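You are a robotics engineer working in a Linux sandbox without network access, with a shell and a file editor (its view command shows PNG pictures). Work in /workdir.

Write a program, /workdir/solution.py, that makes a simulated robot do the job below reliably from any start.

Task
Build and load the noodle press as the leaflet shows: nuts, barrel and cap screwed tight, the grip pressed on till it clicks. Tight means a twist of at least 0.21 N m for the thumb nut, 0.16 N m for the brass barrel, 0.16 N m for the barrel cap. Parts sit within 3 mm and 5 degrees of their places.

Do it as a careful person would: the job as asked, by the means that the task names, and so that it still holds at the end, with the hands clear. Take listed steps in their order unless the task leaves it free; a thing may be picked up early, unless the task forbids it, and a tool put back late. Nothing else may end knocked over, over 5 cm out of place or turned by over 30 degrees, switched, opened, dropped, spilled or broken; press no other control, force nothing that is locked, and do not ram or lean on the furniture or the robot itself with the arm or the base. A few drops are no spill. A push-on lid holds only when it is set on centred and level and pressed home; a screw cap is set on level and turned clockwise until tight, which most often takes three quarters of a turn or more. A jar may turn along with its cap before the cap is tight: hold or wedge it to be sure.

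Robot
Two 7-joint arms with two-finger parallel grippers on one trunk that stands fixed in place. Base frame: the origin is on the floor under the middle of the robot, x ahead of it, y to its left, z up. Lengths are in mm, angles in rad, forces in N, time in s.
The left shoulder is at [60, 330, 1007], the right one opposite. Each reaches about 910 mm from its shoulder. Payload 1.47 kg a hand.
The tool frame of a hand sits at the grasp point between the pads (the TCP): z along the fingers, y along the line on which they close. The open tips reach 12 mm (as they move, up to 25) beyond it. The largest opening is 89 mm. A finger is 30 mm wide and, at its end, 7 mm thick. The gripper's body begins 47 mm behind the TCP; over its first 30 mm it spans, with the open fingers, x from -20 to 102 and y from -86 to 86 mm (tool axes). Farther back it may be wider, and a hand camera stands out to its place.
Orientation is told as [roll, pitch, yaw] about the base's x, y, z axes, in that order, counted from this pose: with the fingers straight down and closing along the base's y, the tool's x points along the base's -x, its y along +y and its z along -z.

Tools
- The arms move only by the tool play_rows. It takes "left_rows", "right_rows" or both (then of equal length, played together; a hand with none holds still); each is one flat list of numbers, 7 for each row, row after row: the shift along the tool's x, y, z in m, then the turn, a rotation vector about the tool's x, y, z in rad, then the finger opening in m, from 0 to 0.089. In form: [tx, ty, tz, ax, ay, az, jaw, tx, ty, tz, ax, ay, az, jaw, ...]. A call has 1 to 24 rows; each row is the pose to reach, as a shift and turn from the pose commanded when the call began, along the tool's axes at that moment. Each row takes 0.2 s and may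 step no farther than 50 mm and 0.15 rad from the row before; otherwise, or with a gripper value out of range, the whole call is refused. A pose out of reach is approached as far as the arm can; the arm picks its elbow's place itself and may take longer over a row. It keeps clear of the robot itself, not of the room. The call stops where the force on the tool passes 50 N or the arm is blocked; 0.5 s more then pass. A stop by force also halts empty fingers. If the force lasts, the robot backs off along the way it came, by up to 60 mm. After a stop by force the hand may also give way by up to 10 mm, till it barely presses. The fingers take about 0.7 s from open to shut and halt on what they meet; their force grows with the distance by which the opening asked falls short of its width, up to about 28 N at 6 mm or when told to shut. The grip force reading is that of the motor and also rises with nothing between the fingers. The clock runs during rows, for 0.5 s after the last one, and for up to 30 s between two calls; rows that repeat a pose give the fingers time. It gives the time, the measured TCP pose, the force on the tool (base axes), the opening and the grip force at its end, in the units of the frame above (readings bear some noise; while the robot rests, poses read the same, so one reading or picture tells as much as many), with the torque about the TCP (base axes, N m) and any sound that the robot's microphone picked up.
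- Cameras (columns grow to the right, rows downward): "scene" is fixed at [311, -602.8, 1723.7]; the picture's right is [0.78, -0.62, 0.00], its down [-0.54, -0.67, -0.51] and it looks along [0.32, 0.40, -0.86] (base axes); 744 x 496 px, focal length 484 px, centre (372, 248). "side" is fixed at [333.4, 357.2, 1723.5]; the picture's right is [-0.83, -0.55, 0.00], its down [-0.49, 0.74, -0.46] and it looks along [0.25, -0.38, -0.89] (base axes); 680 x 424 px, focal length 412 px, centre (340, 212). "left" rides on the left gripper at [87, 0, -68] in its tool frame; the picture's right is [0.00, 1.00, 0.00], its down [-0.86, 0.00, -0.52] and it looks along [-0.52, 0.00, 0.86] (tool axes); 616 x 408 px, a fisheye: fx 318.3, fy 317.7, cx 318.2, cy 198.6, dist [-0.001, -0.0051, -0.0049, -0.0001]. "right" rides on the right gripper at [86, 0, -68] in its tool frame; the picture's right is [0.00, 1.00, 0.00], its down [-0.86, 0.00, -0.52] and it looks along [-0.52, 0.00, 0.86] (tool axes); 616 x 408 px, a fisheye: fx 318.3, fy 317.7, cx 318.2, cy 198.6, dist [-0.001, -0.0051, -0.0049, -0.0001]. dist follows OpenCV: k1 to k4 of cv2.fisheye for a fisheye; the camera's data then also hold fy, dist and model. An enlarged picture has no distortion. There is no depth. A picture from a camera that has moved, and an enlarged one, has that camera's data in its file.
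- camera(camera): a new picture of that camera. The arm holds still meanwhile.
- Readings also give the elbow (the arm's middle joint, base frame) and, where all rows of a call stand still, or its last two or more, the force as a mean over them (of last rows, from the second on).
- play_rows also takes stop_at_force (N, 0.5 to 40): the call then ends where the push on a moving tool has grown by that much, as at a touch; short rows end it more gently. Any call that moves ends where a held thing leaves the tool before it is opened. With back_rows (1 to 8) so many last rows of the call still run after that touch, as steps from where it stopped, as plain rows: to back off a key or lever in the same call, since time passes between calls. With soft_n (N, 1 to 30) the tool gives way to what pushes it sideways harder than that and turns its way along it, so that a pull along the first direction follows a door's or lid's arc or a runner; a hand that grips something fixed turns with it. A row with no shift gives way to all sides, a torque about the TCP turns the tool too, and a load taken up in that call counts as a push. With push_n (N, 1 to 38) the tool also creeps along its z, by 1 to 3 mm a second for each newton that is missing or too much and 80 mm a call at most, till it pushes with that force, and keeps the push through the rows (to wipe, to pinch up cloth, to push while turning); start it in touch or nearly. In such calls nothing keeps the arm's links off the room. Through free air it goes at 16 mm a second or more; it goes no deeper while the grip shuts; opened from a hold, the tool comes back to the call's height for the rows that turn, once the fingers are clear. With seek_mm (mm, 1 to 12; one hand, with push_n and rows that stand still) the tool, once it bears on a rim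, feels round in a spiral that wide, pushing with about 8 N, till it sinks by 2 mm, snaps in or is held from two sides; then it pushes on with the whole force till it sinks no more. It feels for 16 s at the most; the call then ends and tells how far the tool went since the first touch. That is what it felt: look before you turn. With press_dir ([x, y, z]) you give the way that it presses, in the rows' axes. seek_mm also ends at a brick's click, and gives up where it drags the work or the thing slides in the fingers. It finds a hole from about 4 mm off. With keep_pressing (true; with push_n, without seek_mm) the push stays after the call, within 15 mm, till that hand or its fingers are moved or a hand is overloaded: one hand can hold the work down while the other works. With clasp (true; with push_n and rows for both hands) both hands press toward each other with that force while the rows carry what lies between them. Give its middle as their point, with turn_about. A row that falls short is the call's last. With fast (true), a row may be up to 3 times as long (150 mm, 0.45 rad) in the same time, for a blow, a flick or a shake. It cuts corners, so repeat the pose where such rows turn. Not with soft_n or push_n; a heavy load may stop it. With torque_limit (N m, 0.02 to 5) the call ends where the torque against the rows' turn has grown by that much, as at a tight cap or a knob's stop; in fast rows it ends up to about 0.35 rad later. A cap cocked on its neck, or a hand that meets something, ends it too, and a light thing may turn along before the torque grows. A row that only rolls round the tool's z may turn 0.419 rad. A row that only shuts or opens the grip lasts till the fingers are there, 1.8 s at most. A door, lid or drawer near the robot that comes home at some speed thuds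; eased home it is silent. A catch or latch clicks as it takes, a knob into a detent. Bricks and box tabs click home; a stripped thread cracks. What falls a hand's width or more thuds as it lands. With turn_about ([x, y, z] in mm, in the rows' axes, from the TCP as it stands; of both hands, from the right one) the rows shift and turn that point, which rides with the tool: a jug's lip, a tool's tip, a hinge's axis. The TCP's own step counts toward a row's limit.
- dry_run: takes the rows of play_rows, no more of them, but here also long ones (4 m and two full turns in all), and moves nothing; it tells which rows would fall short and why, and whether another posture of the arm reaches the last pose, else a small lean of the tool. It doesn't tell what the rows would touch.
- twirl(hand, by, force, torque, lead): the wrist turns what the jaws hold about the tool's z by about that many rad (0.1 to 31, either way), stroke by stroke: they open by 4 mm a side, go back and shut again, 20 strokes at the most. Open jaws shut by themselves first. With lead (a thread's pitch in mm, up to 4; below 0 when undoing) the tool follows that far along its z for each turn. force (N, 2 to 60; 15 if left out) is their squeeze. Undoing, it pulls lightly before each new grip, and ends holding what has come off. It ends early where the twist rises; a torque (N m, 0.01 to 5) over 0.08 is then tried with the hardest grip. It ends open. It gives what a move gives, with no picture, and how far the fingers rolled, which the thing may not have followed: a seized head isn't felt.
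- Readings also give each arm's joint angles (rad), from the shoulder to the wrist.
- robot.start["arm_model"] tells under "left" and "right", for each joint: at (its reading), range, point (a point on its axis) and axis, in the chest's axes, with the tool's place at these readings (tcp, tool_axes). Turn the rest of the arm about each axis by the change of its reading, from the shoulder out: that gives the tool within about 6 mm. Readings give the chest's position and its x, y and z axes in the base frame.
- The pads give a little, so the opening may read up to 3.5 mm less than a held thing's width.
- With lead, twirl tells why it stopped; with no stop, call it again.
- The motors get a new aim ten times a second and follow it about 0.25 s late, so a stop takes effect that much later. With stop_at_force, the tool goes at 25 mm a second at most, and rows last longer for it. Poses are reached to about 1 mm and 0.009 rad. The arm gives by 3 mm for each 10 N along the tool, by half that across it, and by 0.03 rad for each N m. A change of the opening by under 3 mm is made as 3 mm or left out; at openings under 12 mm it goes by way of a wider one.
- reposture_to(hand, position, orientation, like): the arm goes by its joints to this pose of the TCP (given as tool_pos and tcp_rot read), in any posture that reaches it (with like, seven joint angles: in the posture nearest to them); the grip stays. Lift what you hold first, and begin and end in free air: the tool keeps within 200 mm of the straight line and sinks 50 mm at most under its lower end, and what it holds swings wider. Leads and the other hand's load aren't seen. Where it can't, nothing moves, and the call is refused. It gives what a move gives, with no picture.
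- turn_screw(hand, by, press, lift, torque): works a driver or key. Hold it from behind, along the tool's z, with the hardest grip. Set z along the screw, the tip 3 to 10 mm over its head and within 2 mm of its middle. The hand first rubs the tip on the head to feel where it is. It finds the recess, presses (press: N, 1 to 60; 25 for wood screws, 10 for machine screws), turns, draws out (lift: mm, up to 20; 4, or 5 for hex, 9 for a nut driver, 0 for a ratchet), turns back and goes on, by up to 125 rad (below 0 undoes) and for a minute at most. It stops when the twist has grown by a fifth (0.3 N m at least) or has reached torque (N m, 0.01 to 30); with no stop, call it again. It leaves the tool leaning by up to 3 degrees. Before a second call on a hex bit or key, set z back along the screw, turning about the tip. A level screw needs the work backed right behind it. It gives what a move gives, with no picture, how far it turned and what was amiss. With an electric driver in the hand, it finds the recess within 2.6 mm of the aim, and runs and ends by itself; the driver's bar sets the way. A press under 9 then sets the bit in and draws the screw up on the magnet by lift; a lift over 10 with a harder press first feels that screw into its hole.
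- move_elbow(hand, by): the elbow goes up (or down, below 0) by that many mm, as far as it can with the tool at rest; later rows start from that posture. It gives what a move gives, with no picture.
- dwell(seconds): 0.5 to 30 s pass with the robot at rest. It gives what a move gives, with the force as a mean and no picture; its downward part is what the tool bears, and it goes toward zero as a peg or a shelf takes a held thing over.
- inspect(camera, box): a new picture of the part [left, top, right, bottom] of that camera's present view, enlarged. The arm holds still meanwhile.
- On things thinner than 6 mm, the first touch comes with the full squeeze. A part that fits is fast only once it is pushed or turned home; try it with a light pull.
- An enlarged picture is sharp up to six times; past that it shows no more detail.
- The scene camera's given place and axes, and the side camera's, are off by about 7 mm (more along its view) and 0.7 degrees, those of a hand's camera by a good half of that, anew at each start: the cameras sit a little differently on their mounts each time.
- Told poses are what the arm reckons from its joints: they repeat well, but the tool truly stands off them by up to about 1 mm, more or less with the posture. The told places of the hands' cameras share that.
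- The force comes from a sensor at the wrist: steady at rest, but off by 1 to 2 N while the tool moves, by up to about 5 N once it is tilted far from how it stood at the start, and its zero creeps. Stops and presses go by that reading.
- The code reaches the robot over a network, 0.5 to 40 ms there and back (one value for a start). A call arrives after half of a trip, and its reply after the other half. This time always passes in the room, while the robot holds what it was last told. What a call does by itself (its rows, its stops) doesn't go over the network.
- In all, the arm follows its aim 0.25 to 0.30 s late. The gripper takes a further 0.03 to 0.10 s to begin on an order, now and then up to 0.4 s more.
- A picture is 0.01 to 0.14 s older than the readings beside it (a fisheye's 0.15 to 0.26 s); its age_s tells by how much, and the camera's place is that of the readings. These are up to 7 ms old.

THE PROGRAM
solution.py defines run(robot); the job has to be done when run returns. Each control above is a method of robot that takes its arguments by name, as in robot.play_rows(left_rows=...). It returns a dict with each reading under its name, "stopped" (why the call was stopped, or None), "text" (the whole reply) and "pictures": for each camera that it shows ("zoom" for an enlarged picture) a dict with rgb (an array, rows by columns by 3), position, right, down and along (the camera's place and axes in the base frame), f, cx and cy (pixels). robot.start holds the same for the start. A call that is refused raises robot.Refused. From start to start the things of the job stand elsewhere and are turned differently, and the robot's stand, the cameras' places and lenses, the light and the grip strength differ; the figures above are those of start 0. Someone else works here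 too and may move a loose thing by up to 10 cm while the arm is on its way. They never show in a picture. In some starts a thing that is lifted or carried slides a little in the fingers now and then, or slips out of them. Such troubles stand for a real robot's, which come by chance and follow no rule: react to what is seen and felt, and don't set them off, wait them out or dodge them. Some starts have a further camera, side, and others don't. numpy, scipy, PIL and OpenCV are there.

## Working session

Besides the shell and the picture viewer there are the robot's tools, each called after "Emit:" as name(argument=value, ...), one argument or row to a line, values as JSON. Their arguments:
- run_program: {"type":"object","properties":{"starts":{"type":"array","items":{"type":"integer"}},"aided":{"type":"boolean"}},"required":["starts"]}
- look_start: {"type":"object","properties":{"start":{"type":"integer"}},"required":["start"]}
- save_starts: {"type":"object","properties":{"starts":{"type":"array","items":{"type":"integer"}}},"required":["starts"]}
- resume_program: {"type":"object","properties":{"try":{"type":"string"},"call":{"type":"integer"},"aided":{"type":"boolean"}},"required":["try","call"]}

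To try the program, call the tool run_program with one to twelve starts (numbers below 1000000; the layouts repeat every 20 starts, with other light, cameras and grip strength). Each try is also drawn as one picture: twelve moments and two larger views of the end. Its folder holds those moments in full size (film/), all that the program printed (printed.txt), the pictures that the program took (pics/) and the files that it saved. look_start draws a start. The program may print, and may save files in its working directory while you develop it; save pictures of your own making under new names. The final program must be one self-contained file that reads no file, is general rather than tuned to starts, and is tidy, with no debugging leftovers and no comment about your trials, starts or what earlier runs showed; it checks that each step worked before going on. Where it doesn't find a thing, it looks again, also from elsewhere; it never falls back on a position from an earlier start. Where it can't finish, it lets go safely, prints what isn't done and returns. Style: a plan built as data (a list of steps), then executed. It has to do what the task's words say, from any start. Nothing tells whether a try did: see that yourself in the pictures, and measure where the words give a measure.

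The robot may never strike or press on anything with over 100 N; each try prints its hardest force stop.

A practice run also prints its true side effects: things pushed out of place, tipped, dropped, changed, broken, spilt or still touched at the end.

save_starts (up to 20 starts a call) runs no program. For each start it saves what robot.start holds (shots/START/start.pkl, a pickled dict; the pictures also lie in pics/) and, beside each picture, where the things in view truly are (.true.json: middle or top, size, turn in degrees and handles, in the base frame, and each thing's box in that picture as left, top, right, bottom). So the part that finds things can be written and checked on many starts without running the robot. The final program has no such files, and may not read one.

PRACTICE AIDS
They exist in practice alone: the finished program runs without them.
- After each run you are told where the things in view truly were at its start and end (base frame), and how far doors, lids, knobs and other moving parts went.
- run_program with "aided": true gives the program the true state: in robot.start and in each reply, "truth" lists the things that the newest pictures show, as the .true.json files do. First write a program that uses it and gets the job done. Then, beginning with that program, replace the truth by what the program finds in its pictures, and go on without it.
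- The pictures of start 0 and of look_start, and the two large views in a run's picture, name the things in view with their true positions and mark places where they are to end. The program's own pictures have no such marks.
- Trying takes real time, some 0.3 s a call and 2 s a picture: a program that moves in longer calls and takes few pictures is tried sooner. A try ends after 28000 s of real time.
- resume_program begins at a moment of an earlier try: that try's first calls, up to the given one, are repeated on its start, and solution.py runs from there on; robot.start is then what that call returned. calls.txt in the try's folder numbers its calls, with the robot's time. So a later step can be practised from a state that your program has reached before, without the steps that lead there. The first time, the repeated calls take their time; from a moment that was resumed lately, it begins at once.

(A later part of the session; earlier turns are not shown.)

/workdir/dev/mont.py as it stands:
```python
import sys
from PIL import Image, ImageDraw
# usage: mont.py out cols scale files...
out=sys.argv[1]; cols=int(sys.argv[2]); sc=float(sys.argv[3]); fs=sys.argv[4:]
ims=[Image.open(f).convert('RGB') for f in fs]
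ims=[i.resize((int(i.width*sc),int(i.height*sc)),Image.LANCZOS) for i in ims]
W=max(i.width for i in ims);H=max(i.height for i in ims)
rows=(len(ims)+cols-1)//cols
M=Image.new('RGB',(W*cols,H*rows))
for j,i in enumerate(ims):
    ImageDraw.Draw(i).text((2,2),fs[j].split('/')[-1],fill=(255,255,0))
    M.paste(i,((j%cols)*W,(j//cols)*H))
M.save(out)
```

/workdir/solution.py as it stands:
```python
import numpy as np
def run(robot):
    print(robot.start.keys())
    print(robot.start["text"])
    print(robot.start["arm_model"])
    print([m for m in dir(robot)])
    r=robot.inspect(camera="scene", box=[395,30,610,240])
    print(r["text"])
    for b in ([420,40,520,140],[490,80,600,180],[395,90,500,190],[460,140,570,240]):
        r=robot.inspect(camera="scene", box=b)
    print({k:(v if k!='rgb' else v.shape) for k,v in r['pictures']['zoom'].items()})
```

View /tmp/a.png

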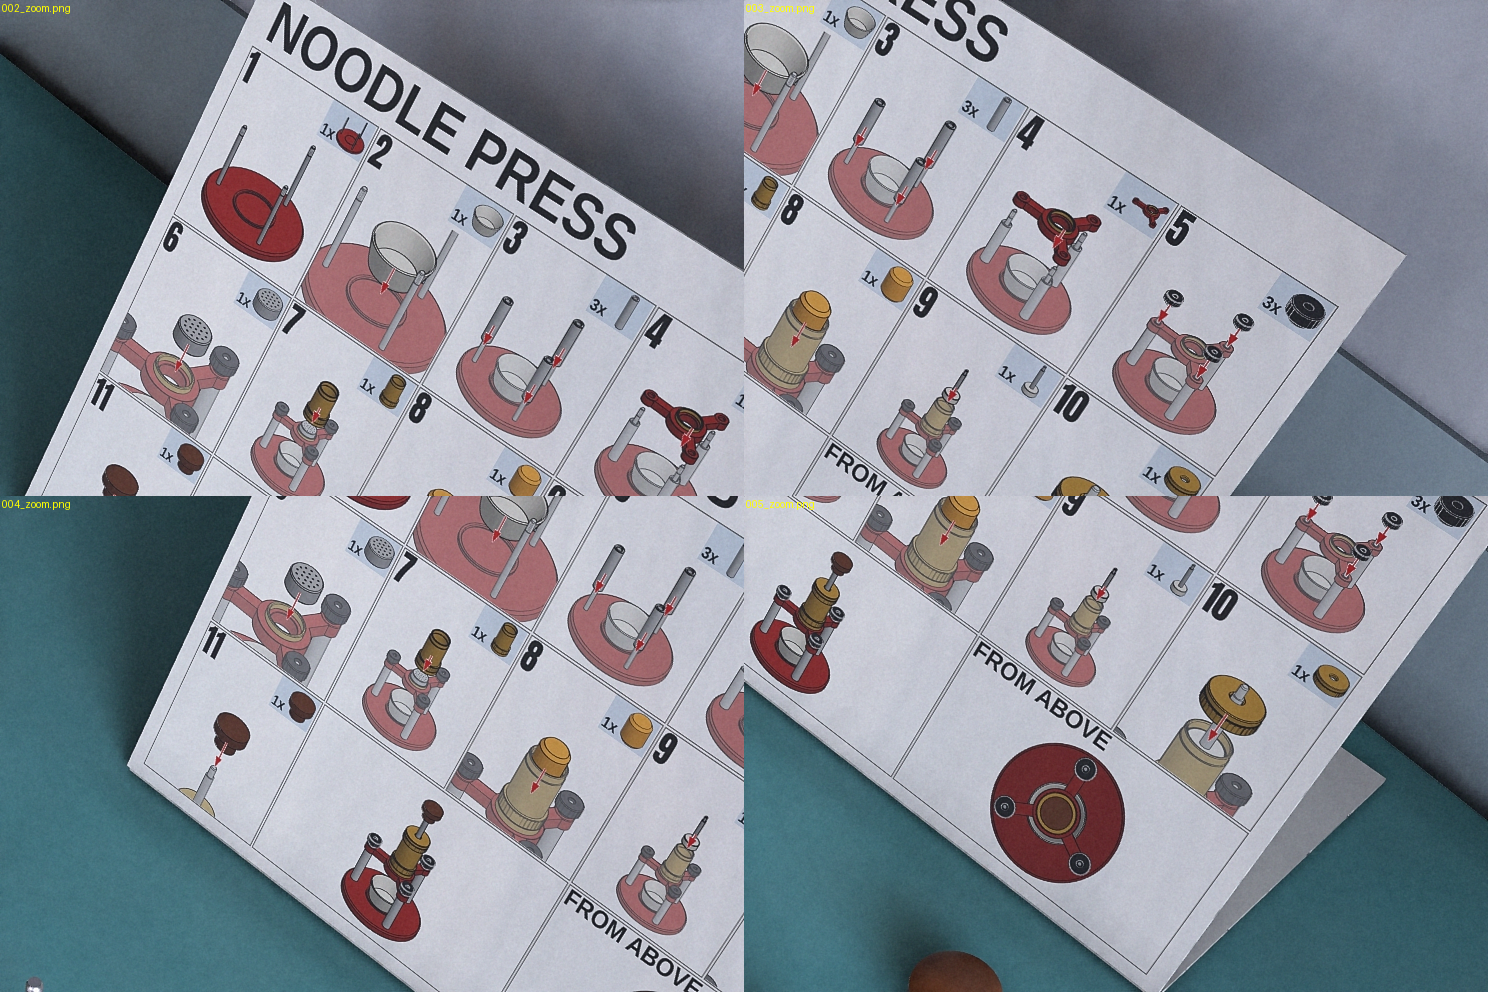

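```bash
cd /workdir; cat > dev/layouts.py <<'EOF'
import json,glob,pickle,numpy as np
from PIL import Image, ImageDraw
M=Image.new('RGB',(1500,1400),'white'); d=ImageDraw.Draw(M)
col={'press base':'red','catching cup':'gray','press yoke':'darkred','press leg':'blue','noodle die':'purple','dough roll':'orange','press plunger':'cyan','thumb nut':'black','brass barrel':'olive','barrel cap':'gold','plunger grip':'brown','peg board':'tan'}
for s in range(20):
    th={}
    for f in glob.glob(f'shots/{s}/pics/*.true.json'):
        for t in json.load(open(f))['things']:
            th[(t['name'],tuple(t['centre']))]=t
    st=pickle.load(open(f'shots/{s}/start.pkl','rb'))
    b=[t for t in th.values() if t['name']=='press base'][0]
    br=[t for t in th.values() if t['name']=='brass barrel'][0]
    print(s,len(th),list(st['pictures']),'base',b['centre'],b['yaw'],'barrel',br['centre'],br['yaw'],br['tilt'],'chest',st['chest position'],'L',st['left_tool_pos'],st['left_tcp_rot'],'R',st['right_tool_pos'],st['right_tcp_rot'], [ (t['name'],t['tilt']) for t in th.values() if t['tilt']!=0 and t['name']!='brass barrel'])
    ox=(s%4)*375+187; oy=(s//4)*280+250; k=0.2
    P=lambda x,y:(ox-y*k,oy-x*k)
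    for y in(330,-330):
        p=P(60,y); d.ellipse([p[0]-4,p[1]-4,p[0]+4,p[1]+4],fill='green')
    d.text(P(0,0),str(s),fill='black')
    for t in th.values():
        p=P(*t['centre'][:2]); r=t['size'][0]/2*k
        d.ellipse([p[0]-r,p[1]-r,p[0]+r,p[1]+r],fill=col.get(t['name'],'pink'))
M.save('/tmp/a.png')
EOF
python3 dev/layouts.py
```

```text
0 15 ['scene', 'right', 'left', 'side'] base [675.0, -100.0, 799.0] -90.0 barrel [538.0, -526.0, 767.0] -42.0 94 chest [0.0, -0.0, 1007.1] L [384.8, 73.1, 1096.4] [0.0, 0.0, 0.0] R [336.1, -200.7, 1141.5] [0.0, 0.0, 0.001] []
1 15 ['scene', 'right', 'left', 'side'] base [422.0, -503.0, 799.0] -131.0 barrel [323.0, -669.0, 767.0] 12.0 94 chest [0.0, 0.0, 1006.9] L [387.6, -55.7, 1097.3] [-0.002, 0.0, 0.0] R [68.4, -730.5, 1127.9] [0.0, 0.0, 0.0] []
2 15 ['scene', 'right', 'left', 'side'] base [675.0, -150.0, 799.0] -90.0 barrel [602.0, -467.0, 767.0] 11.0 94 chest [0.2, -0.2, 1006.9] L [377.4, 106.0, 1112.6] [0.0, 0.0, 0.003] R [391.4, -246.0, 1116.4] [0.0, 0.0, 0.0] []
3 15 ['scene', 'right', 'left', 'side'] base [662.0, -65.0, 799.0] 89.0 barrel [749.0, -411.0, 767.0] 98.0 94 chest [0.1, 0.0, 1006.9] L [373.2, 118.4, 1141.2] [0.0, 0.0, 0.0] R [429.3, -267.9, 1036.2] [0.0, 0.002, -0.002] []
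4 16 ['scene', 'right', 'left', 'side'] base [687.0, -43.0, 799.0] -1.0 barrel [647.0, -288.0, 767.0] 156.0 94 chest [0.2, 0.1, 1007.2] L [438.9, 144.4, 1054.9] [0.002, 0.002, 0.0] R [431.4, -166.3, 1038.3] [0.0, -0.002, 0.002] []
5 15 ['scene', 'right', 'left', 'side'] base [675.0, -100.0, 799.0] -90.0 barrel [624.0, -440.0, 767.0] 14.0 94 chest [0.1, 0.1, 1007.0] L [381.7, 87.1, 1114.0] [0.0, 0.0, 0.0] R [349.7, -302.5, 1126.8] [0.0, -0.003, 0.0] []
6 15 ['scene', 'right', 'left', 'side'] base [671.0, -91.0, 799.0] -85.0 barrel [646.0, -274.0, 767.0] 125.0 94 chest [-0.1, 0.0, 1007.0] L [375.8, 111.0, 1085.2] [0.0, -0.002, 0.002] R [379.7, -264.3, 1087.0] [0.0, 0.0, 0.0] []
7 16 ['scene', 'right', 'left', 'side'] base [691.0, -55.0, 799.0] -96.0 barrel [739.0, -450.0, 767.0] 16.0 94 chest [-0.0, 0.1, 1007.0] L [433.2, 163.4, 1034.6] [0.0, 0.0, 0.0] R [391.5, -246.3, 1068.6] [0.0, 0.0, 0.0] []
8 15 ['scene', 'right', 'left', 'side'] base [675.0, -150.0, 799.0] -90.0 barrel [639.0, -443.0, 767.0] 70.0 94 chest [-0.1, 0.0, 1007.2] L [318.8, 34.2, 1143.6] [0.0, 0.0, 0.0] R [411.4, -273.4, 1089.5] [0.0, 0.0, 0.0] []
9 16 ['scene', 'right', 'left', 'side'] base [608.0, -41.0, 799.0] 86.0 barrel [573.0, -349.0, 767.0] -69.0 94 chest [-0.1, -0.0, 1007.1] L [444.8, 127.6, 1060.1] [0.0, 0.0, 0.0] R [343.2, -188.5, 1134.1] [0.0, 0.0, 0.0] []
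10 15 ['scene', 'right', 'left', 'side'] base [675.0, -150.0, 799.0] -90.0 barrel [761.0, -308.0, 767.0] -70.0 94 chest [-0.1, -0.0, 1007.0] L [467.7, 646.9, 1108.7] [0.0, -0.001, 0.0] R [344.1, -185.9, 1130.4] [0.001, 0.002, 0.002] []
11 15 ['scene', 'right', 'left', 'side'] base [655.0, -45.0, 799.0] -84.0 barrel [649.0, -411.0, 767.0] 174.0 94 chest [0.1, 0.1, 1006.9] L [347.7, 608.7, 1092.8] [0.0, 0.0, 0.002] R [450.3, -214.1, 1084.1] [0.0, 0.0, 0.0] []
12 15 ['scene', 'right', 'left', 'side'] base [680.0, -53.0, 799.0] -90.0 barrel [546.0, -203.0, 767.0] 74.0 94 chest [0.0, 0.0, 1007.1] L [351.8, 172.0, 1132.8] [0.002, 0.003, 0.002] R [368.5, -132.7, 1074.9] [0.0, 0.0, 0.0] []
13 16 ['scene', 'right', 'left', 'side'] base [646.0, -99.0, 799.0] -104.0 barrel [744.0, -505.0, 767.0] -38.0 94 chest [0.0, -0.0, 1006.8] L [382.7, 87.6, 1070.9] [0.002, -0.004, 0.002] R [352.2, -171.3, 1136.5] [0.0, 0.0, 0.0] []
14 16 ['scene', 'right', 'left', 'side'] base [503.0, -505.0, 799.0] 129.0 barrel [307.0, -539.0, 767.0] -56.0 94 chest [-0.0, -0.3, 1006.9] L [456.5, -72.3, 1042.8] [0.0, 0.0, 0.002] R [393.1, -511.7, 1122.6] [-0.003, 0.003, 0.005] []
15 15 ['scene', 'right', 'left', 'side'] base [704.0, -59.0, 799.0] -3.0 barrel [670.0, -274.0, 767.0] -105.0 94 chest [0.1, -0.0, 1007.0] L [367.5, 134.7, 1133.5] [-0.002, -0.002, 0.0] R [335.4, -201.9, 1138.0] [0.0, 0.002, 0.002] []
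16 15 ['scene', 'right', 'left', 'side'] base [631.0, -40.0, 799.0] -91.0 barrel [733.0, -393.0, 767.0] -33.0 94 chest [-0.0, -0.0, 1007.0] L [458.0, 658.7, 1099.4] [0.0, 0.0, 0.0] R [338.4, -197.5, 1118.5] [0.0, 0.0, 0.0] []
17 15 ['scene', 'right', 'left', 'side'] base [477.0, -507.0, 799.0] -138.0 barrel [152.0, -777.0, 767.0] 34.0 94 chest [0.1, 0.0, 1006.9] L [388.2, -49.2, 1083.7] [0.0, 0.0, -0.002] R [353.5, -537.2, 1080.0] [-0.002, 0.002, 0.002] []
18 16 ['scene', 'right', 'left', 'side'] base [676.0, -99.0, 799.0] -94.0 barrel [550.0, -408.0, 767.0] -140.0 94 chest [-0.0, 0.1, 1006.9] L [490.0, 83.9, 1143.4] [-0.004, -0.002, 0.0] R [310.7, -642.4, 1126.1] [-0.002, 0.0, -0.002] []
19 15 ['scene', 'right', 'left', 'side'] base [677.0, -149.0, 799.0] -89.0 barrel [634.0, -559.0, 767.0] 39.0 94 chest [0.1, 0.1, 1006.9] L [382.8, 82.8, 1097.1] [0.002, 0.002, 0.0] R [334.9, -203.2, 1121.6] [0.0, 0.002, 0.0] []
```

View /tmp/a.png

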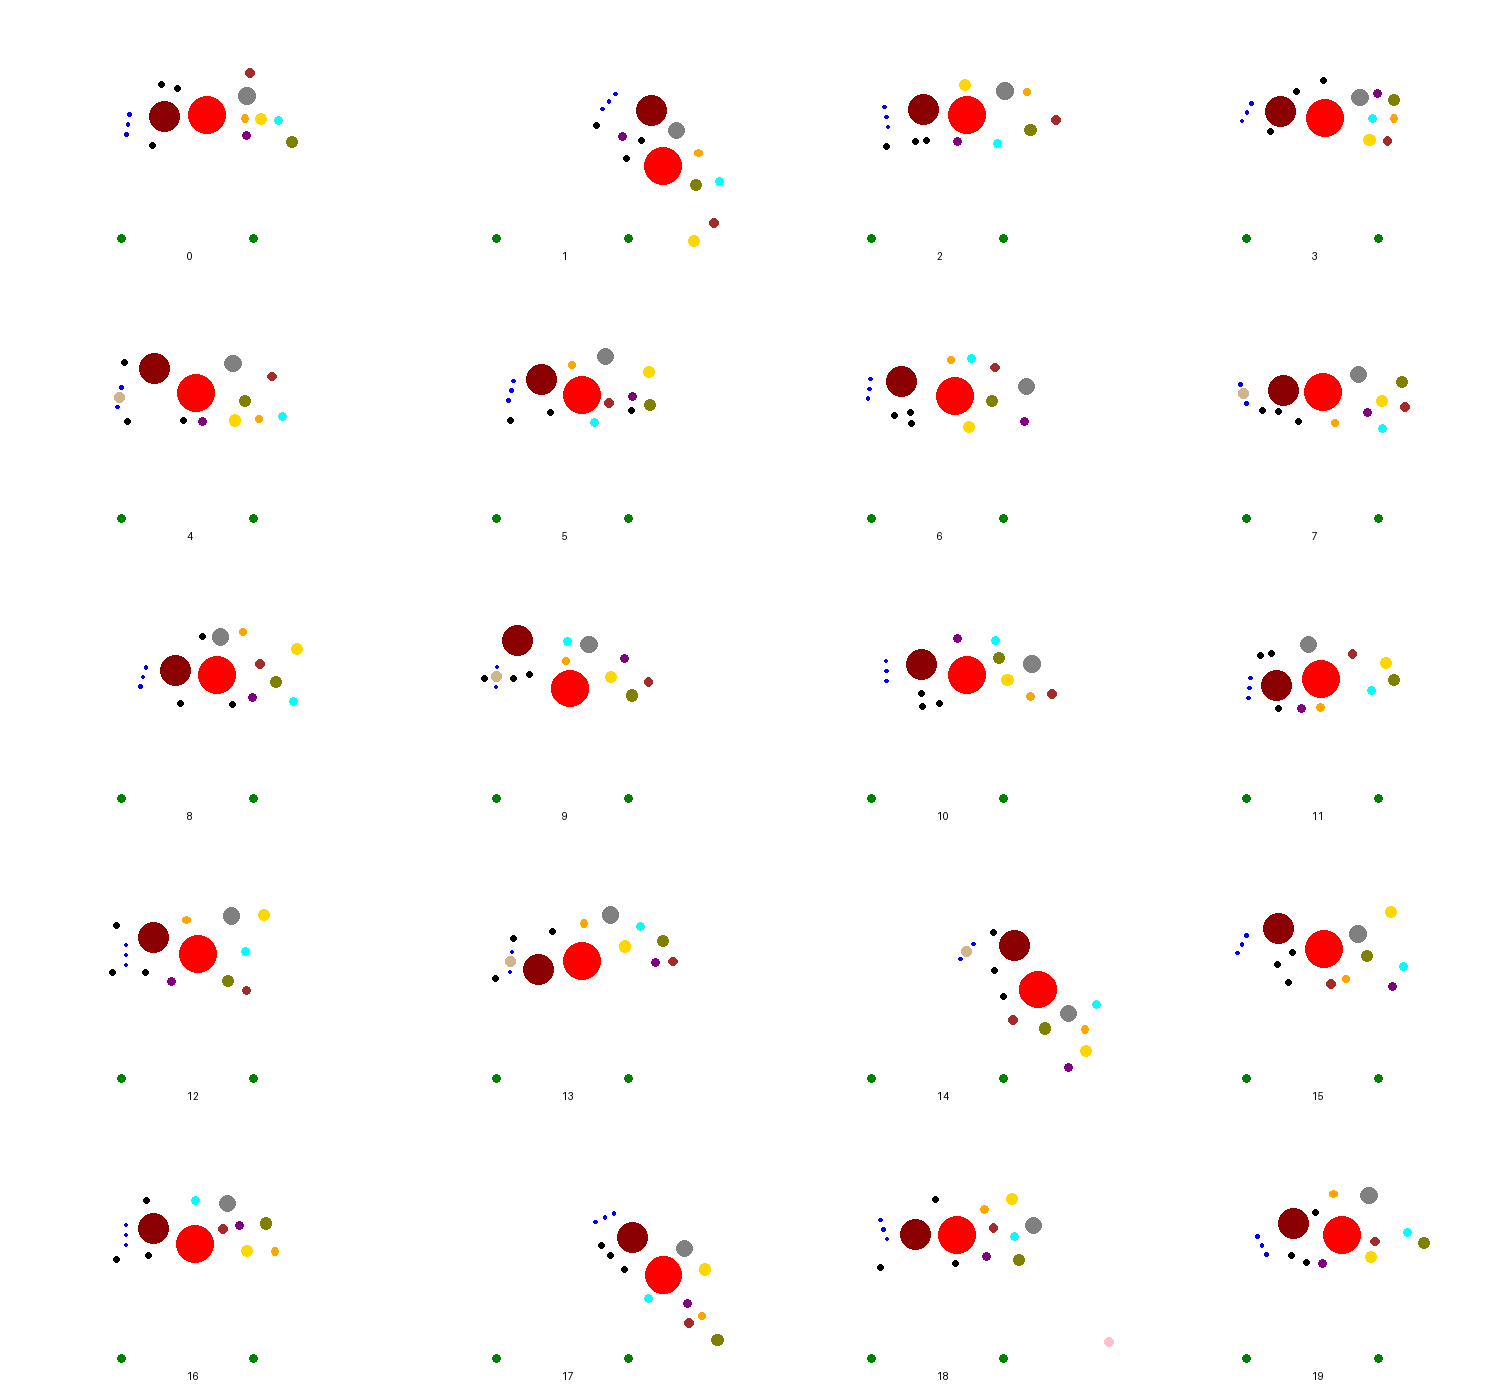

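```bash
cd /workdir; cat > dev/lib0.py <<'EOF'
import numpy as np, cv2, pickle, time
from scipy.spatial.transform import Rotation as Rot
DOWN=np.diag([-1.,1.,-1.])
def rot_of(rpy): return Rot.from_euler('xyz',rpy).as_matrix()@DOWN
def rpy_of(R): return Rot.from_matrix(R@DOWN).as_euler('xyz')
def Rz(a): return Rot.from_rotvec([0,0,a]).as_matrix()
def tool(heading,tilt=0.):
    """tool x (camera side) points to heading; tilt>0: fingers point toward heading"""
    return Rz(heading)@Rot.from_rotvec([0,-tilt,0]).as_matrix()@np.diag([1.,-1.,-1.])
SH={'left':np.array([60,330,1007.]),'right':np.array([60,-330,1007.])}
def azim(h,p): return np.arctan2(p[1]-SH[h][1],p[0]-SH[h][0])
def project(c,P):
    P=np.atleast_2d(P)-c['position']
    x,y,z=P@c['right'],P@c['down'],P@c['along']
    if c.get('model')=='fisheye':
        r=np.hypot(x,y)+1e-9; th=np.arctan2(r,z); k=c['dist']
        td=th*(1+k[0]*th**2+k[1]*th**4+k[2]*th**6+k[3]*th**8)
        return np.c_[c['cx']+c['f']*td*x/r,c['cy']+c['fy']*td*y/r]
    return np.c_[c['cx']+c['f']*x/z,c['cy']+c['f']*y/z]
class Bot:
    def __init__(s,robot):
        s.r=robot; s.last=robot.start; s.jaw={h:s.last[h+'_finger_gap'] for h in SH}; s.n=0
        for h in SH:
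            if s.last[h+'_gripper_force']>5: s.jaw[h]=max(0,s.jaw[h]-8)
    def call(s,name,**k):
        r=getattr(s.r,name)(**k); s.n+=1
        if 'left_tool_pos' in r: s.last=r
        return r
    def pos(s,h): return np.array(s.last[h+'_tool_pos'],float)
    def rot(s,h): return rot_of(s.last[h+'_tcp_rot'])
    def st(s,h,tag=''):
        l=s.last; print(s.n,tag,'t',l['time_s'],'p',l[h+'_tool_pos'],'r',l[h+'_tcp_rot'],'F',l[h+'_ft_force'],'T',l[h+'_torque'],'gap',l[h+'_finger_gap'],'gf',l[h+'_gripper_force'],'q',np.round(l[h+'_joint angles'],2).tolist(),'stop',l['stopped'])
    def extra(s,r):
        return ' | '.join(l for l in r['text'].split('\n') if not l.startswith(('left_','right_','chest','time_s','truth')))
    def rows(s,h,poses,jaw=None,**k):
        if jaw is not None: s.jaw[h]=jaw
        p0,R0=s.pos(h),s.rot(h); rows=[]
        for p,R in poses:
            rows+=list(R0.T@(p-p0)/1000)+list(Rot.from_matrix(R0.T@R).as_rotvec())+[min(s.jaw[h],89)/1000]
        return s.call('play_rows',**{h+'_rows':[float(v) for v in rows]},**k)
    def move(s,h,p,R=None,step=40,astep=0.13,jaw=None,**k):
        p=np.array(p,float)
        if R is None: R=s.rot(h)
        while True:
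            p0,R0=s.pos(h),s.rot(h); w=Rot.from_matrix(R0.T@R).as_rotvec()
            n=max(1,int(np.ceil(max(np.linalg.norm(p-p0)/step,np.linalg.norm(w)/astep))))
            r=s.rows(h,[(p0+(p-p0)*i/n,R0@Rot.from_rotvec(w*i/n).as_matrix()) for i in range(1,min(n,24)+1)],jaw,**k)
            if n<=24 or r['stopped']: return r
    def roll(s,h,a,step=0.4,**k):
        n=int(np.ceil(abs(a)/step)); rows=[]
        for i in range(1,n+1): rows+=[0,0,0,0,0,a*i/n,s.jaw[h]/1000]
        return s.call('play_rows',**{h+'_rows':[float(v) for v in rows]},**k)
    def grip(s,h,w,n=1,**k):
        s.jaw[h]=w
        return s.call('play_rows',**{h+'_rows':[0,0,0,0,0,0,w/1000]*n},**k)
    def zoom(s,cam,c,P,size):
        u=project(c,P)[0]; d=np.linalg.norm(np.array(P)-c['position']); hh=size/2/d*c['f']
        H,W=c['rgb'].shape[:2]
        box=[max(0,u[0]-hh*1.5),max(0,u[1]-hh),min(W,u[0]+hh*1.5),min(H,u[1]+hh)]
        return s.call('inspect',camera=cam,box=[int(round(b)) for b in box])
def things(r,name): return [t for t in r['truth'] if t['name']==name]
EOF
cat > dev/e1.py <<'EOF'
def run(robot):
    b=Bot(robot); S=robot.start
    print(type(S['truth']), str(S['truth'])[:400])
    t0=time.time()
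    r=b.move('right',[420,-330,1050]); b.st('right'); print(b.extra(r), list(r['pictures']) if 'pictures' in r else None, time.time()-t0)
    r=b.roll('right',2.0); b.st('right'); print(b.extra(r))
    r=b.move('right',[500,-330,1000],tool(0)); b.st('right'); print(b.extra(r))
    r=b.move('left',[420,200,1050]); b.st('left')
    r=b.roll('left',-2.0); b.st('left'); print(b.extra(r))
    r=b.move('left',[500,200,1000],tool(0)); b.st('left'); print(b.extra(r))
    for h in('right','left'):
        t0=time.time(); r=b.call('camera',camera=h); print(b.n,h,time.time()-t0, list(r))
    tr=S['truth'] if isinstance(S['truth'],list) else S['truth']['things']
    seen=set()
    for t in tr:
        if t['name'] in seen: continue
        seen.add(t['name'])
        P=np.array(t['centre']); h='right' if P[1]<0 else 'left'
        a=azim(h,P); R=tool(a,np.radians(75))
        look=R@np.array([-0.52,0,0.86]); d=260 if t['size'][0]<100 else 300
        p=P-look*d-R@np.array([87,0,-68])
        r=b.move(h,p,R); b.st(h,t['name']); print(b.extra(r))
        c=b.call('camera',camera=h)['pictures'][h]
        b.zoom(h,c,P,max(t['size'])*1.25)
EOF
cat dev/lib0.py dev/e1.py > solution.py
```

```text
(no output)
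```

Emit:
run_program(
  starts=[0],
  aided=true,
)

```text
start 0: the program ran to its end; ended at 38 s after 41 calls; force stops 0; side effects: none; picture: runs/003_start0/film.png
truly, at the start (base frame, mm): press base middle [675.0, -100.0, 799.0], turned -90.0 degrees; catching cup middle [770.0, -299.0, 756.0], turned -97.0 degrees; press yoke middle [666.0, 112.0, 750.0], turned 128.0 degrees; press leg middle [578.0, 302.0, 787.0], turned -98.0 degrees; press leg middle [627.0, 295.0, 787.0], turned -98.0 degrees; press leg middle [677.0, 288.0, 787.0], turned -98.0 degrees; noodle die middle [574.0, -296.0, 748.0], turned -30.0 degrees; dough roll middle [657.0, -289.0, 757.0], turned -127.0 degrees; press plunger middle [650.0, -458.0, 783.0], turned 67.0 degrees; thumb nut middle [810.0, 49.0, 748.0], turned -130.0 degrees; thumb nut middle [523.0, 173.0, 748.0], turned -12.0 degrees; thumb nut middle [828.0, 130.0, 748.0], turned 9.0 degrees; brass barrel middle [538.0, -526.0, 767.0], turned -42.0 degrees; barrel cap middle [656.0, -368.0, 748.0], turned -159.0 degrees; plunger grip middle [886.0, -314.0, 755.0], turned -43.0 degrees
truly, at the end (base frame, mm): press base middle [675.0, -100.0, 799.0], turned -90.0 degrees; catching cup middle [770.0, -299.0, 756.0], turned -97.0 degrees; press yoke middle [666.0, 112.0, 750.0], turned 128.0 degrees; press leg middle [578.0, 302.0, 787.0], turned -98.0 degrees; press leg middle [627.0, 295.0, 787.0], turned -98.0 degrees; press leg middle [677.0, 288.0, 787.0], turned -98.0 degrees; noodle die middle [574.0, -296.0, 748.0], turned -30.0 degrees; dough roll middle [657.0, -289.0, 757.0], turned -127.0 degrees; press plunger middle [650.0, -458.0, 783.0], turned 67.0 degrees;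 thumb nut middle [810.0, 49.0, 748.0], turned -130.0 degrees; thumb nut middle [523.0, 173.0, 748.0], turned -12.0 degrees; thumb nut middle [828.0, 130.0, 748.0], turned 9.0 degrees; brass barrel middle [538.0, -526.0, 767.0], turned -42.0 degrees; barrel cap middle [656.0, -368.0, 748.0], turned -159.0 degrees; plunger grip middle [886.0, -314.0, 755.0], turned -43.0 degrees; peg board middle [627.0, 295.0, 754.0], turned -98.0 degrees
 -5.061]
12 catching cup t 15.8 p [633.7, -302.9, 843.2] r [-0.009, 1.312, -3.1] F [0.1, 0.3, 0.1] T [-0.02, 0.04, -0.03] gap 88.8 gf 0.1 q [0.1, 0.79, -0.06, 2.37, -0.0, -1.33, 0.05] stop None
right joints allow a turn about the tool's z of: [4.887, -4.887]
15 press yoke t 18.8 p [510.7, 168.2, 866.1] r [0.002, 1.307, 2.798] F [-0.6, -2.5, 0.7] T [0.14, 0.11, 0.31] gap 88.8 gf 0.1 q [-0.33, 0.82, 0.68, 2.71, -0.02, -1.52, -0.5] stop None
left joints allow a turn about the tool's z of: [4.887, -4.887]
18 press leg t 21.7 p [440.0, 309.3, 874.3] r [0.003, 1.311, 3.089] F [-0.1, -3.3, 0.9] T [0.15, 0.15, 0.44] gap 88.8 gf 0.0 q [1.48, 1.82, -1.16, 3.03, 0.18, -1.66, 1.76] stop None
left joints allow a turn about the tool's z of: [5.061, -1.396]
21 noodle die t 25.1 p [436.5, -305.1, 833.9] r [0.011, 1.312, -3.072] F [0.0, 0.1, -0.1] T [-0.02, 0.01, -0.01] gap 88.8 gf 0.0 q [-1.28, 1.7, 0.93, 2.96, -0.4, -1.66, -1.57] stop None
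right joints allow a turn about the tool's z of: [0.698, -1.396]
24 dough roll t 26.4 p [519.2, -298.1, 844.4] r [-0.012, 1.309, -3.082] F [-0.2, 0.2, 0.2] T [-0.02, 0.03, -0.03] gap 88.8 gf 0.1 q [-1.21, 1.7, 1.17, 2.75, -0.16, -1.5, -1.56] stop None
right joints allow a turn about the tool's z of: [4.887, -4.189]
27 press plunger t 27.8 p [515.1, -428.8, 869.9] r [0.0, 1.305, 2.932] F [-0.1, 0.2, -0.2] T [-0.03, -0.01, -0.03] gap 88.8 gf 0.0 q [-1.47, 1.62, 1.26, 2.77, -0.04, -1.51, -1.52] stop None
right joints allow a turn about the tool's z of: [5.061, -4.887]
30 thumb nut t 30.2 p [680.8, 96.8, 835.4] r [0.007, 1.31, 2.791] F [-0.3, -2.4, 0.4] T [0.12, 0.08, 0.3] gap 88.8 gf 0.1 q [1.29, 1.75, -1.39, 2.04, -0.01, -1.12, 1.61] stop None
left joints allow a turn about the tool's z of: [5.061, -5.061]
33 brass barrel t 34.0 p [410.7, -473.4, 854.0] r [0.007, 1.313, 2.761] F [0.0, 0.1, -0.1] T [-0.02, 0.01, -0.01] gap 88.8 gf 0.0 q [0.98, 1.7, -1.03, 3.0, 0.3, -1.66, 1.6] stop None
right joints allow a turn about the tool's z of: [1.396, -5.061]
36 barrel cap t 36.2 p [518.2, -360.7, 834.5] r [0.0, 1.309, 3.079] F [0.1, 0.0, 0.0] T [-0.01, 0.02, 0.0] gap 88.8 gf 0.0 q [1.18, 1.66, -1.12, 2.74, 0.2, -1.52, 1.49] stop None
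right joints allow a turn about the tool's z of: [2.967, -4.887]
39 plunger grip t 38.1 p [748.3, -317.0, 842.2] r [0.003, 1.312, -3.123] F [0.1, 0.2, 0.1] T [-0.03, 0.02, -0.01] gap 88.8 gf 0.0 q [0.88, 1.64, -1.34, 1.94, -0.04, -1.07, 1.49] stop None
right joints allow a turn about the tool's z of: [5.061, -5.061]
```

```bash
cd /workdir; head -c 3000 runs/003_start0/printed.txt; ls runs/003_start0/pics | grep png | tr '\n' ' '; python3 dev/mont.py /tmp/a.png 2 1 $(ls runs/003_start0/pics/*zoom.png | head -6);  python3 dev/mont.py /tmp/b.png 2 1 $(ls runs/003_start0/pics/*zoom.png | tail -5) runs/003_start0/pics/*0[1-2]_right.png
```

```text
<class 'list'> [{'name': 'press base', 'centre': [675.0, -100.0, 799.0], 'size': [184.0, 184.0, 118.0], 'yaw': -90.0, 'tilt': 0, 'foot_top_z': [740.0, 858.0]}, {'name': 'catching cup', 'centre': [770.0, -299.0, 756.0], 'size': [82.0, 80.0, 31.0], 'yaw': -97.0, 'tilt': 0, 'foot_top_z': [740.0, 771.0]}, {'name': 'press yoke', 'centre': [666.0, 112.0, 750.0], 'size': [150.0, 133.0, 20.0], 'yaw': 128.0, 'tilt': 0, '
1  t 1.6 p [420.2, -329.8, 1049.6] r [0.0, 0.003, 0.004] F [-0.2, 0.3, 0.1] T [-0.03, -0.02, 0.0] gap 88.8 gf 0.0 q [1.05, -0.63, -0.79, 2.17, -0.43, 1.46, -2.73] stop None
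right joints allow a turn about the tool's z of: [6.283, -1.222] [] 1.0924313068389893
2  t 3.1 p [420.1, -330.1, 1049.9] r [0.0, -0.002, -2.002] F [-0.1, -0.1, 0.1] T [0.02, -0.01, 0.01] gap 88.8 gf 0.0 q [0.6, -0.47, -0.48, 2.19, -0.22, 1.38, -0.93] stop None
right joints allow a turn about the tool's z of: [4.363, -3.142]
3  t 5.5 p [500.6, -329.7, 1000.2] r [0.004, 0.0, -3.138] F [-0.3, -0.3, 0.3] T [0.04, -0.03, 0.0] gap 88.8 gf 0.1 q [0.45, -0.13, -0.43, 2.07, -0.06, 1.19, 0.05] stop None
right joints allow a turn about the tool's z of: [2.967, -3.142]
4  t 6.8 p [419.8, 200.2, 1050.1] r [-0.002, 0.0, 0.0] F [-0.4, 0.1, -0.1] T [-0.02, -0.05, -0.01] gap 88.8 gf 0.1 q [0.69, -0.35, -0.29, 2.13, -0.1, 1.34, -2.7] stop None
5  t 8.3 p [420.2, 200.3, 1050.1] r [-0.002, 0.002, 2.004] F [-0.3, -0.2, 0.1] T [0.02, -0.04, 0.0] gap 88.8 gf 0.1 q [0.39, -0.33, -0.04, 2.13, -0.01, 1.33, -0.78] stop None
left joints allow a turn about the tool's z of: [2.443, -4.014]
6  t 10.7 p [499.6, 199.6, 999.4] r [0.0, -0.002, -3.14] F [-0.4, -0.3, 0.5] T [0.03, -0.06, 0.0] gap 88.8 gf 0.1 q [0.26, -0.05, 0.02, 2.01, 0.0, 1.19, 0.29] stop None
left joints allow a turn about the tool's z of: [3.316, -2.793]
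7 right 1.016526699066162 ['stopped', 'text', 'taken', 'truth', 'pictures']
8 left 0.6823091506958008 ['stopped', 'text', 'taken', 'truth', 'pictures']
9 press base t 13.5 p [519.3, -158.0, 915.5] r [-0.023, 1.305, -2.812] F [-0.1, 0.2, 0.1] T [-0.02, 0.02, -0.03] gap 88.8 gf 0.1 q [0.3, 0.43, 0.06, 2.76, 0.01, -1.35, -0.02] stop None
right joints allow a turn about the tool's z of: [5.061, -5.061]
12 catching cup t 15.8 p [633.7, -302.9, 843.2] r [-0.009, 1.312, -3.1] F [0.1, 0.3, 0.1] T [-0.02, 0.04, -0.03] gap 88.8 gf 0.1 q [0.1, 0.79, -0.06, 2.37, -0.0, -1.33, 0.05] stop None
right joints allow a turn about the tool's z of: [4.887, -4.887]
15 press yoke t 18.8 p [510.7, 168.2, 866.1] r [0.002, 1.307, 2.798] F [-0.6, -2.5, 0.7] T [0.14, 0.11, 0.31] gap 88.8 gf 0.1 q [-0.33, 0.82, 0.68, 2.71, -0.02, -1.52, -0.5] stop None
left joints allow a turn about the tool's z of: [4.887, -4.887]
18 press leg t 21.7 p [440.0, 309.3, 874.3] r [0.003, 1.311, 3.089] F [-0.1, -3.3, 0.9] T [0.15, 0.15, 0.44] gap 88.8 gf 0.0 q [1.48, 1.82, -1.16, 3.03, 0.18, -1.66, 1.76] stop None
left joints allow a turn about the tool's z of: [5.061, -1.396]
21 noodle die t 25.1 p [436.5, -305.1, 833.9] r [0.011, 000_left.png 000_right.png 000_scene.png 000_side.png 009_right.png 010_left.png 012_right.png 013_zoom.png 016_right.png 017_zoom.png 019_left.png 020_zoom.png 023_left.png 024_zoom.png 026_right.png 027_zoom.png 029_right.png 030_zoom.png 033_right.png 034_zoom.png 036_left.png 037_zoom.png 040_right.png 041_zoom.png 043_right.png 044_zoom.png 046_right.png 047_zoom.png Traceback (most recent call last):
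  File "/workdir/dev/mont.py", line 5, in <module>
    ims=[Image.open(f).convert('RGB') for f in fs]
         ~~~~~~~~~~^^^
    fp = builtins.open(filename, "rb")
FileNotFoundError: [Errno 2] No such file or directory: 'runs/003_start0/pics/*0[1-2]_right.png'
```

View /tmp/a.png

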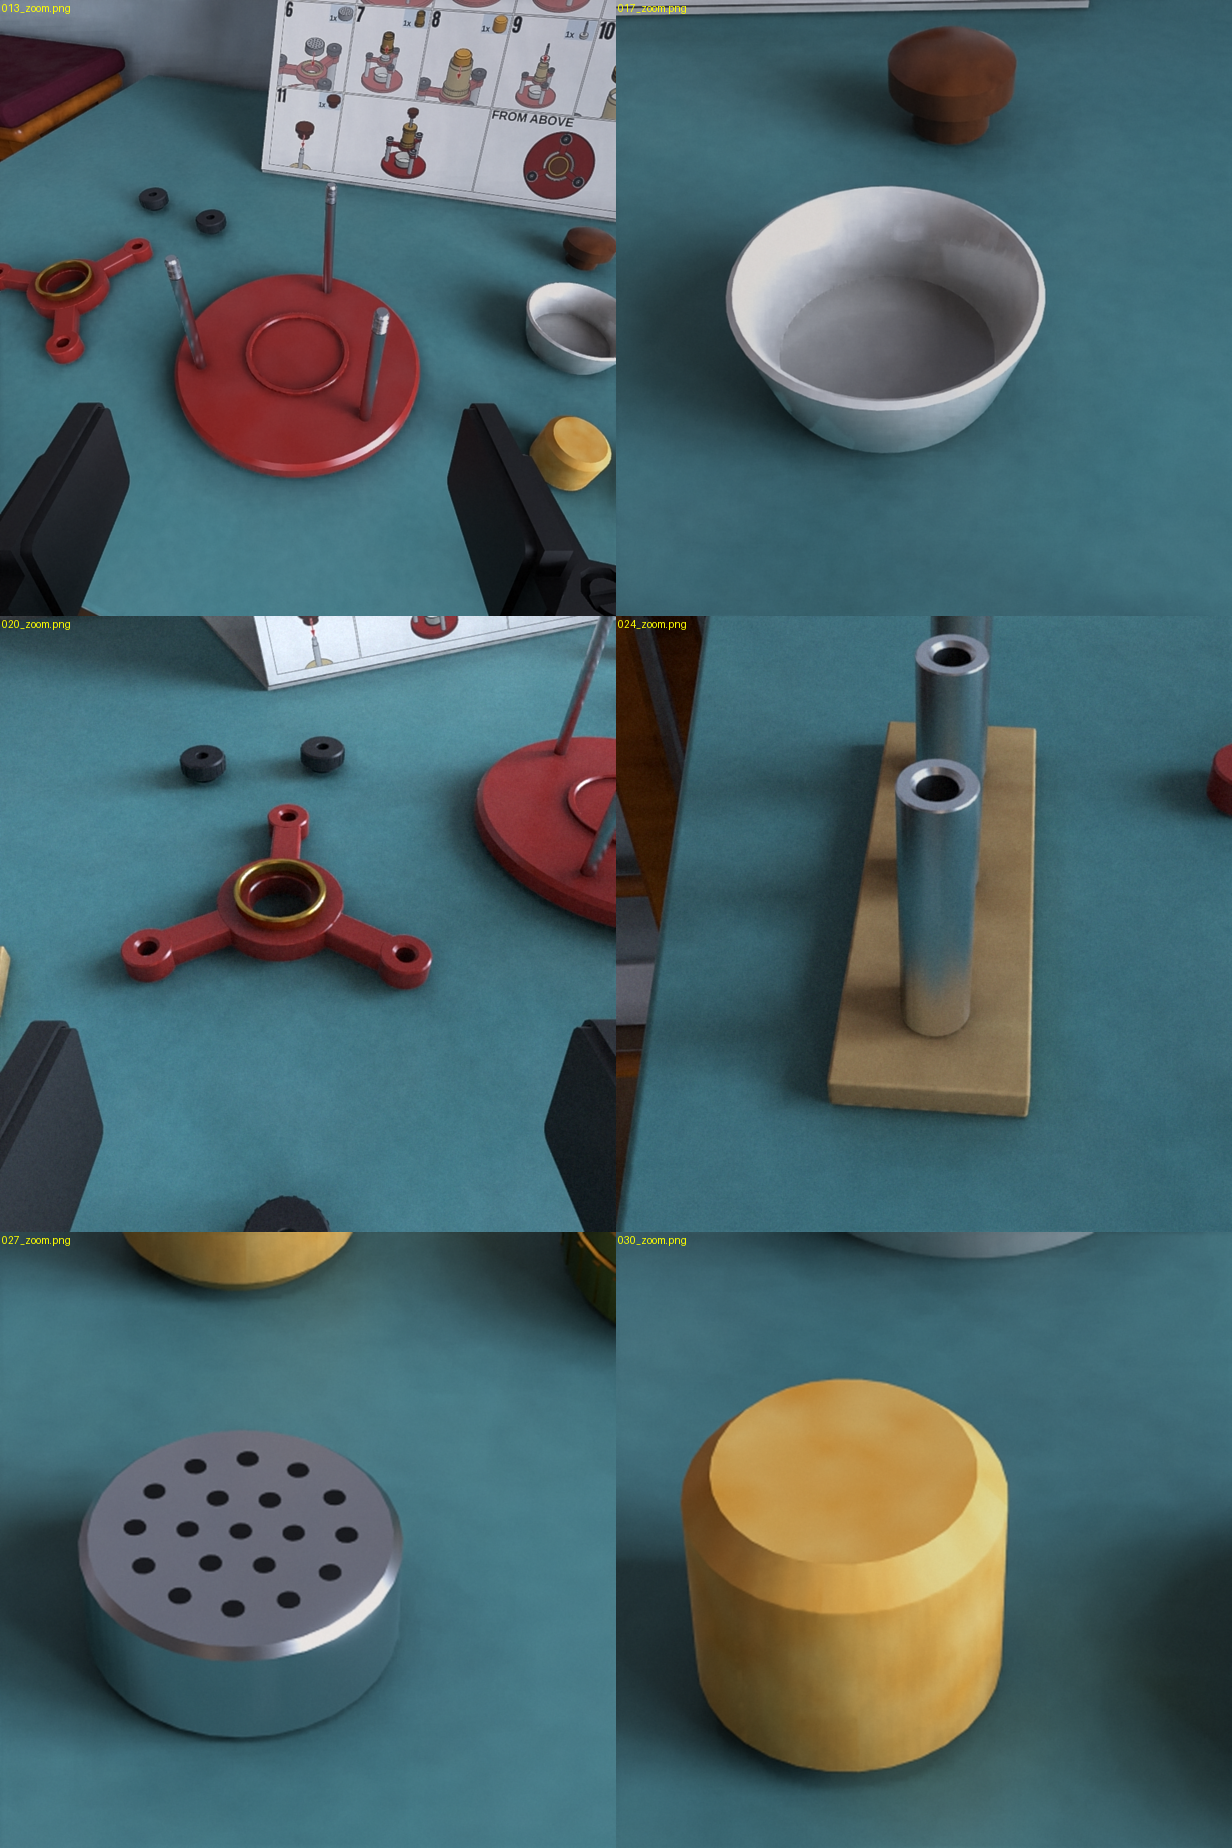

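View /tmp/b.png

```text
The path /tmp/b.png does not exist. Please provide a valid path.
```

```bash
cd /workdir; python3 dev/mont.py /tmp/b.png 3 0.8 $(ls runs/003_start0/pics/*zoom.png | tail -5) runs/003_start0/pics/009_right.png; cat runs/003_start0/pics/04[67]_*.json | cut -c1-700; ls runs/003_start0/pics | tail -5
```

```text
{"position": [704.6, -317.2, 942.8], "right": [0.0173, -0.9999, 0.0016], "down": [-0.7193, -0.0135, -0.6945], "along": [0.6944, 0.0109, -0.7195], "f": 318.3, "cx": 318.2, "cy": 198.6, "fy": 317.7, "dist": [-0.001, -0.0051, -0.0049, -0.0001], "model": "fisheye", "age_s": 0.204}{"position": [704.6, -317.2, 942.8], "right": [0.0173, -0.9999, 0.0015], "down": [-0.7193, -0.0135, -0.6945], "along": [0.6944, 0.0109, -0.7195], "f": 1917.6, "cx": 312.5, "cy": 308.7, "age_s": 0.224}
044_zoom.png
046_right.json
046_right.png
047_zoom.json
047_zoom.png
```

View /tmp/b.png

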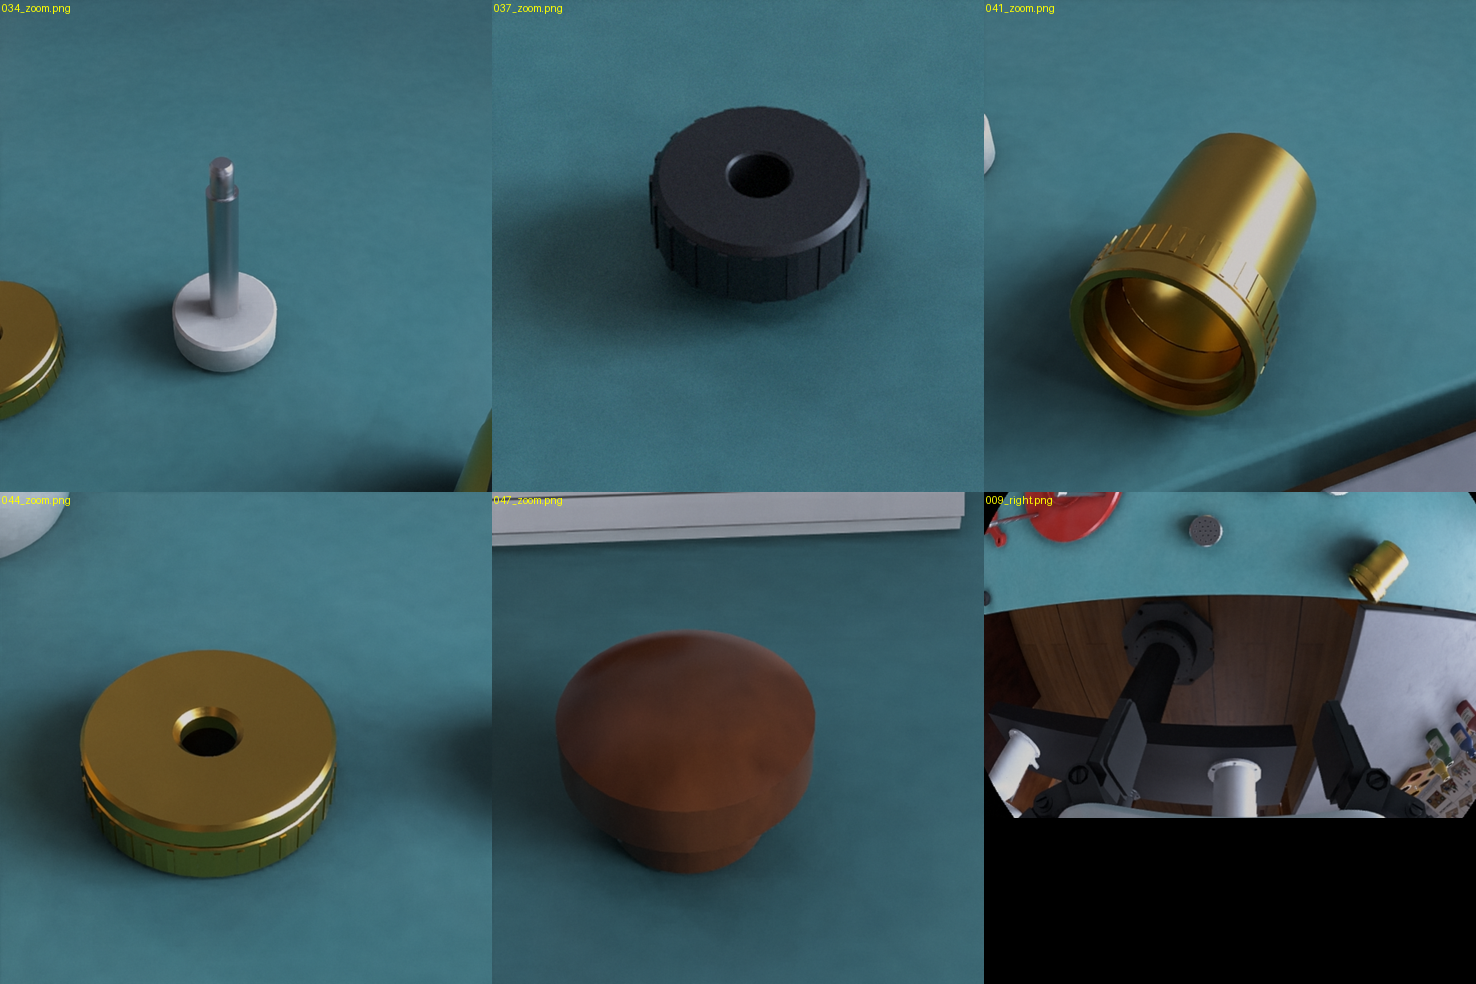

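```bash
cd /workdir; cat >> dev/lib0.py <<'EOF'
def tip(gap): return 12-42.04+np.sqrt(55**2-(gap/2-8.9)**2)
def ready(b):
    b.move('right',[420,-330,1050]); b.roll('right',2.0); b.move('right',[500,-330,1000],tool(0))
    b.move('left',[420,300,1050]); b.roll('left',-2.0); b.move('left',[500,300,1000],tool(0))
EOF
cat > dev/e2.py <<'EOF'
def run(robot):
    b=Bot(robot); S=robot.start; ready(b)
    spec={'noodle die':(40,9),'dough roll':(37,18),'press plunger':(12,55),'barrel cap':(56,4),'catching cup':(81,20),'plunger grip':(44,16),'brass barrel':(48,14),'press leg':(18,50),'thumb nut':(30,7),'press yoke':(45,13)}
    for name,(w,zt) in spec.items():
        t=min(things(S,name),key=lambda t:t['centre'][0])
        P=np.array(t['centre']); h='right' if P[1]<0 else 'left'; cam='scene' if h=='right' else 'side'
        c=S['pictures'][cam]; a=azim(h,P); d=np.linalg.norm((P-SH[h])[:2])
        tl=0 if d<690 else np.radians(35) if d>750 else np.radians(8)
        if name=='brass barrel': a=np.radians(t['yaw'])
        R=tool(a,tl)
        g=np.array([P[0],P[1],max(740,t['foot_top_z'][0])+zt+8]); p=g-R[:,2]*(tip(w)-8)
        up=p+[0,0,170]
        b.move(h,up,R,jaw=min(89,w+25)); b.move(h,p+[0,0,10],R); b.move(h,p,R); b.st(h,name+' at '+str(p.round(1)))
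        if name=='dough roll':
            for ww in (43,40,37,34):
                r=b.grip(h,ww,3); print(ww,r[h+'_finger_gap'],r[h+'_gripper_force'],b.extra(r))
        else: r=b.grip(h,max(0,w-8),3)
        b.st(h,'grip'); b.move(h,up,R); b.grip(h,b.jaw[h],3); b.st(h,'up')
        Q=np.array([620,-400 if h=='right' else 200,1250.]); v=Q-c['position']; v/=np.linalg.norm(v)
        hd=np.arctan2(v[1],v[0]); t1=np.pi-np.arctan2(-v[2],np.hypot(v[0],v[1]))
        for dt in (0,0.7):
            R1=tool(hd,t1+tl+dt); b.move(h,Q-R1[:,2]*20,R1); b.st(h,'show')
            C=b.pos(h)+b.rot(h)@(R.T@(P-p))
            b.zoom(cam,c,C,max(90,max(t['size'])*1.2))
        if name=='thumb nut':
            R1=tool(hd,t1); b.move(h,Q,R1); b.zoom(cam,c,Q-R1[:,2]*80,300)
            b.move(h,Q,R1@Rz(np.pi/2)); b.zoom(cam,c,Q-R1[:,2]*80,300);b.zoom(cam,c,Q,90)
        b.move(h,Q,tool(hd,1.5)); b.move(h,up,R); b.move(h,p+[0,0,25],R); b.move(h,p,R,stop_at_force=5); b.st(h,'down'); b.grip(h,min(89,w+25)); b.move(h,up,R)
        b.move(h,[500,SH[h][1],1000],tool(0))
EOF
cat dev/lib0.py dev/e2.py > solution.py
```

```text
(no output)
```

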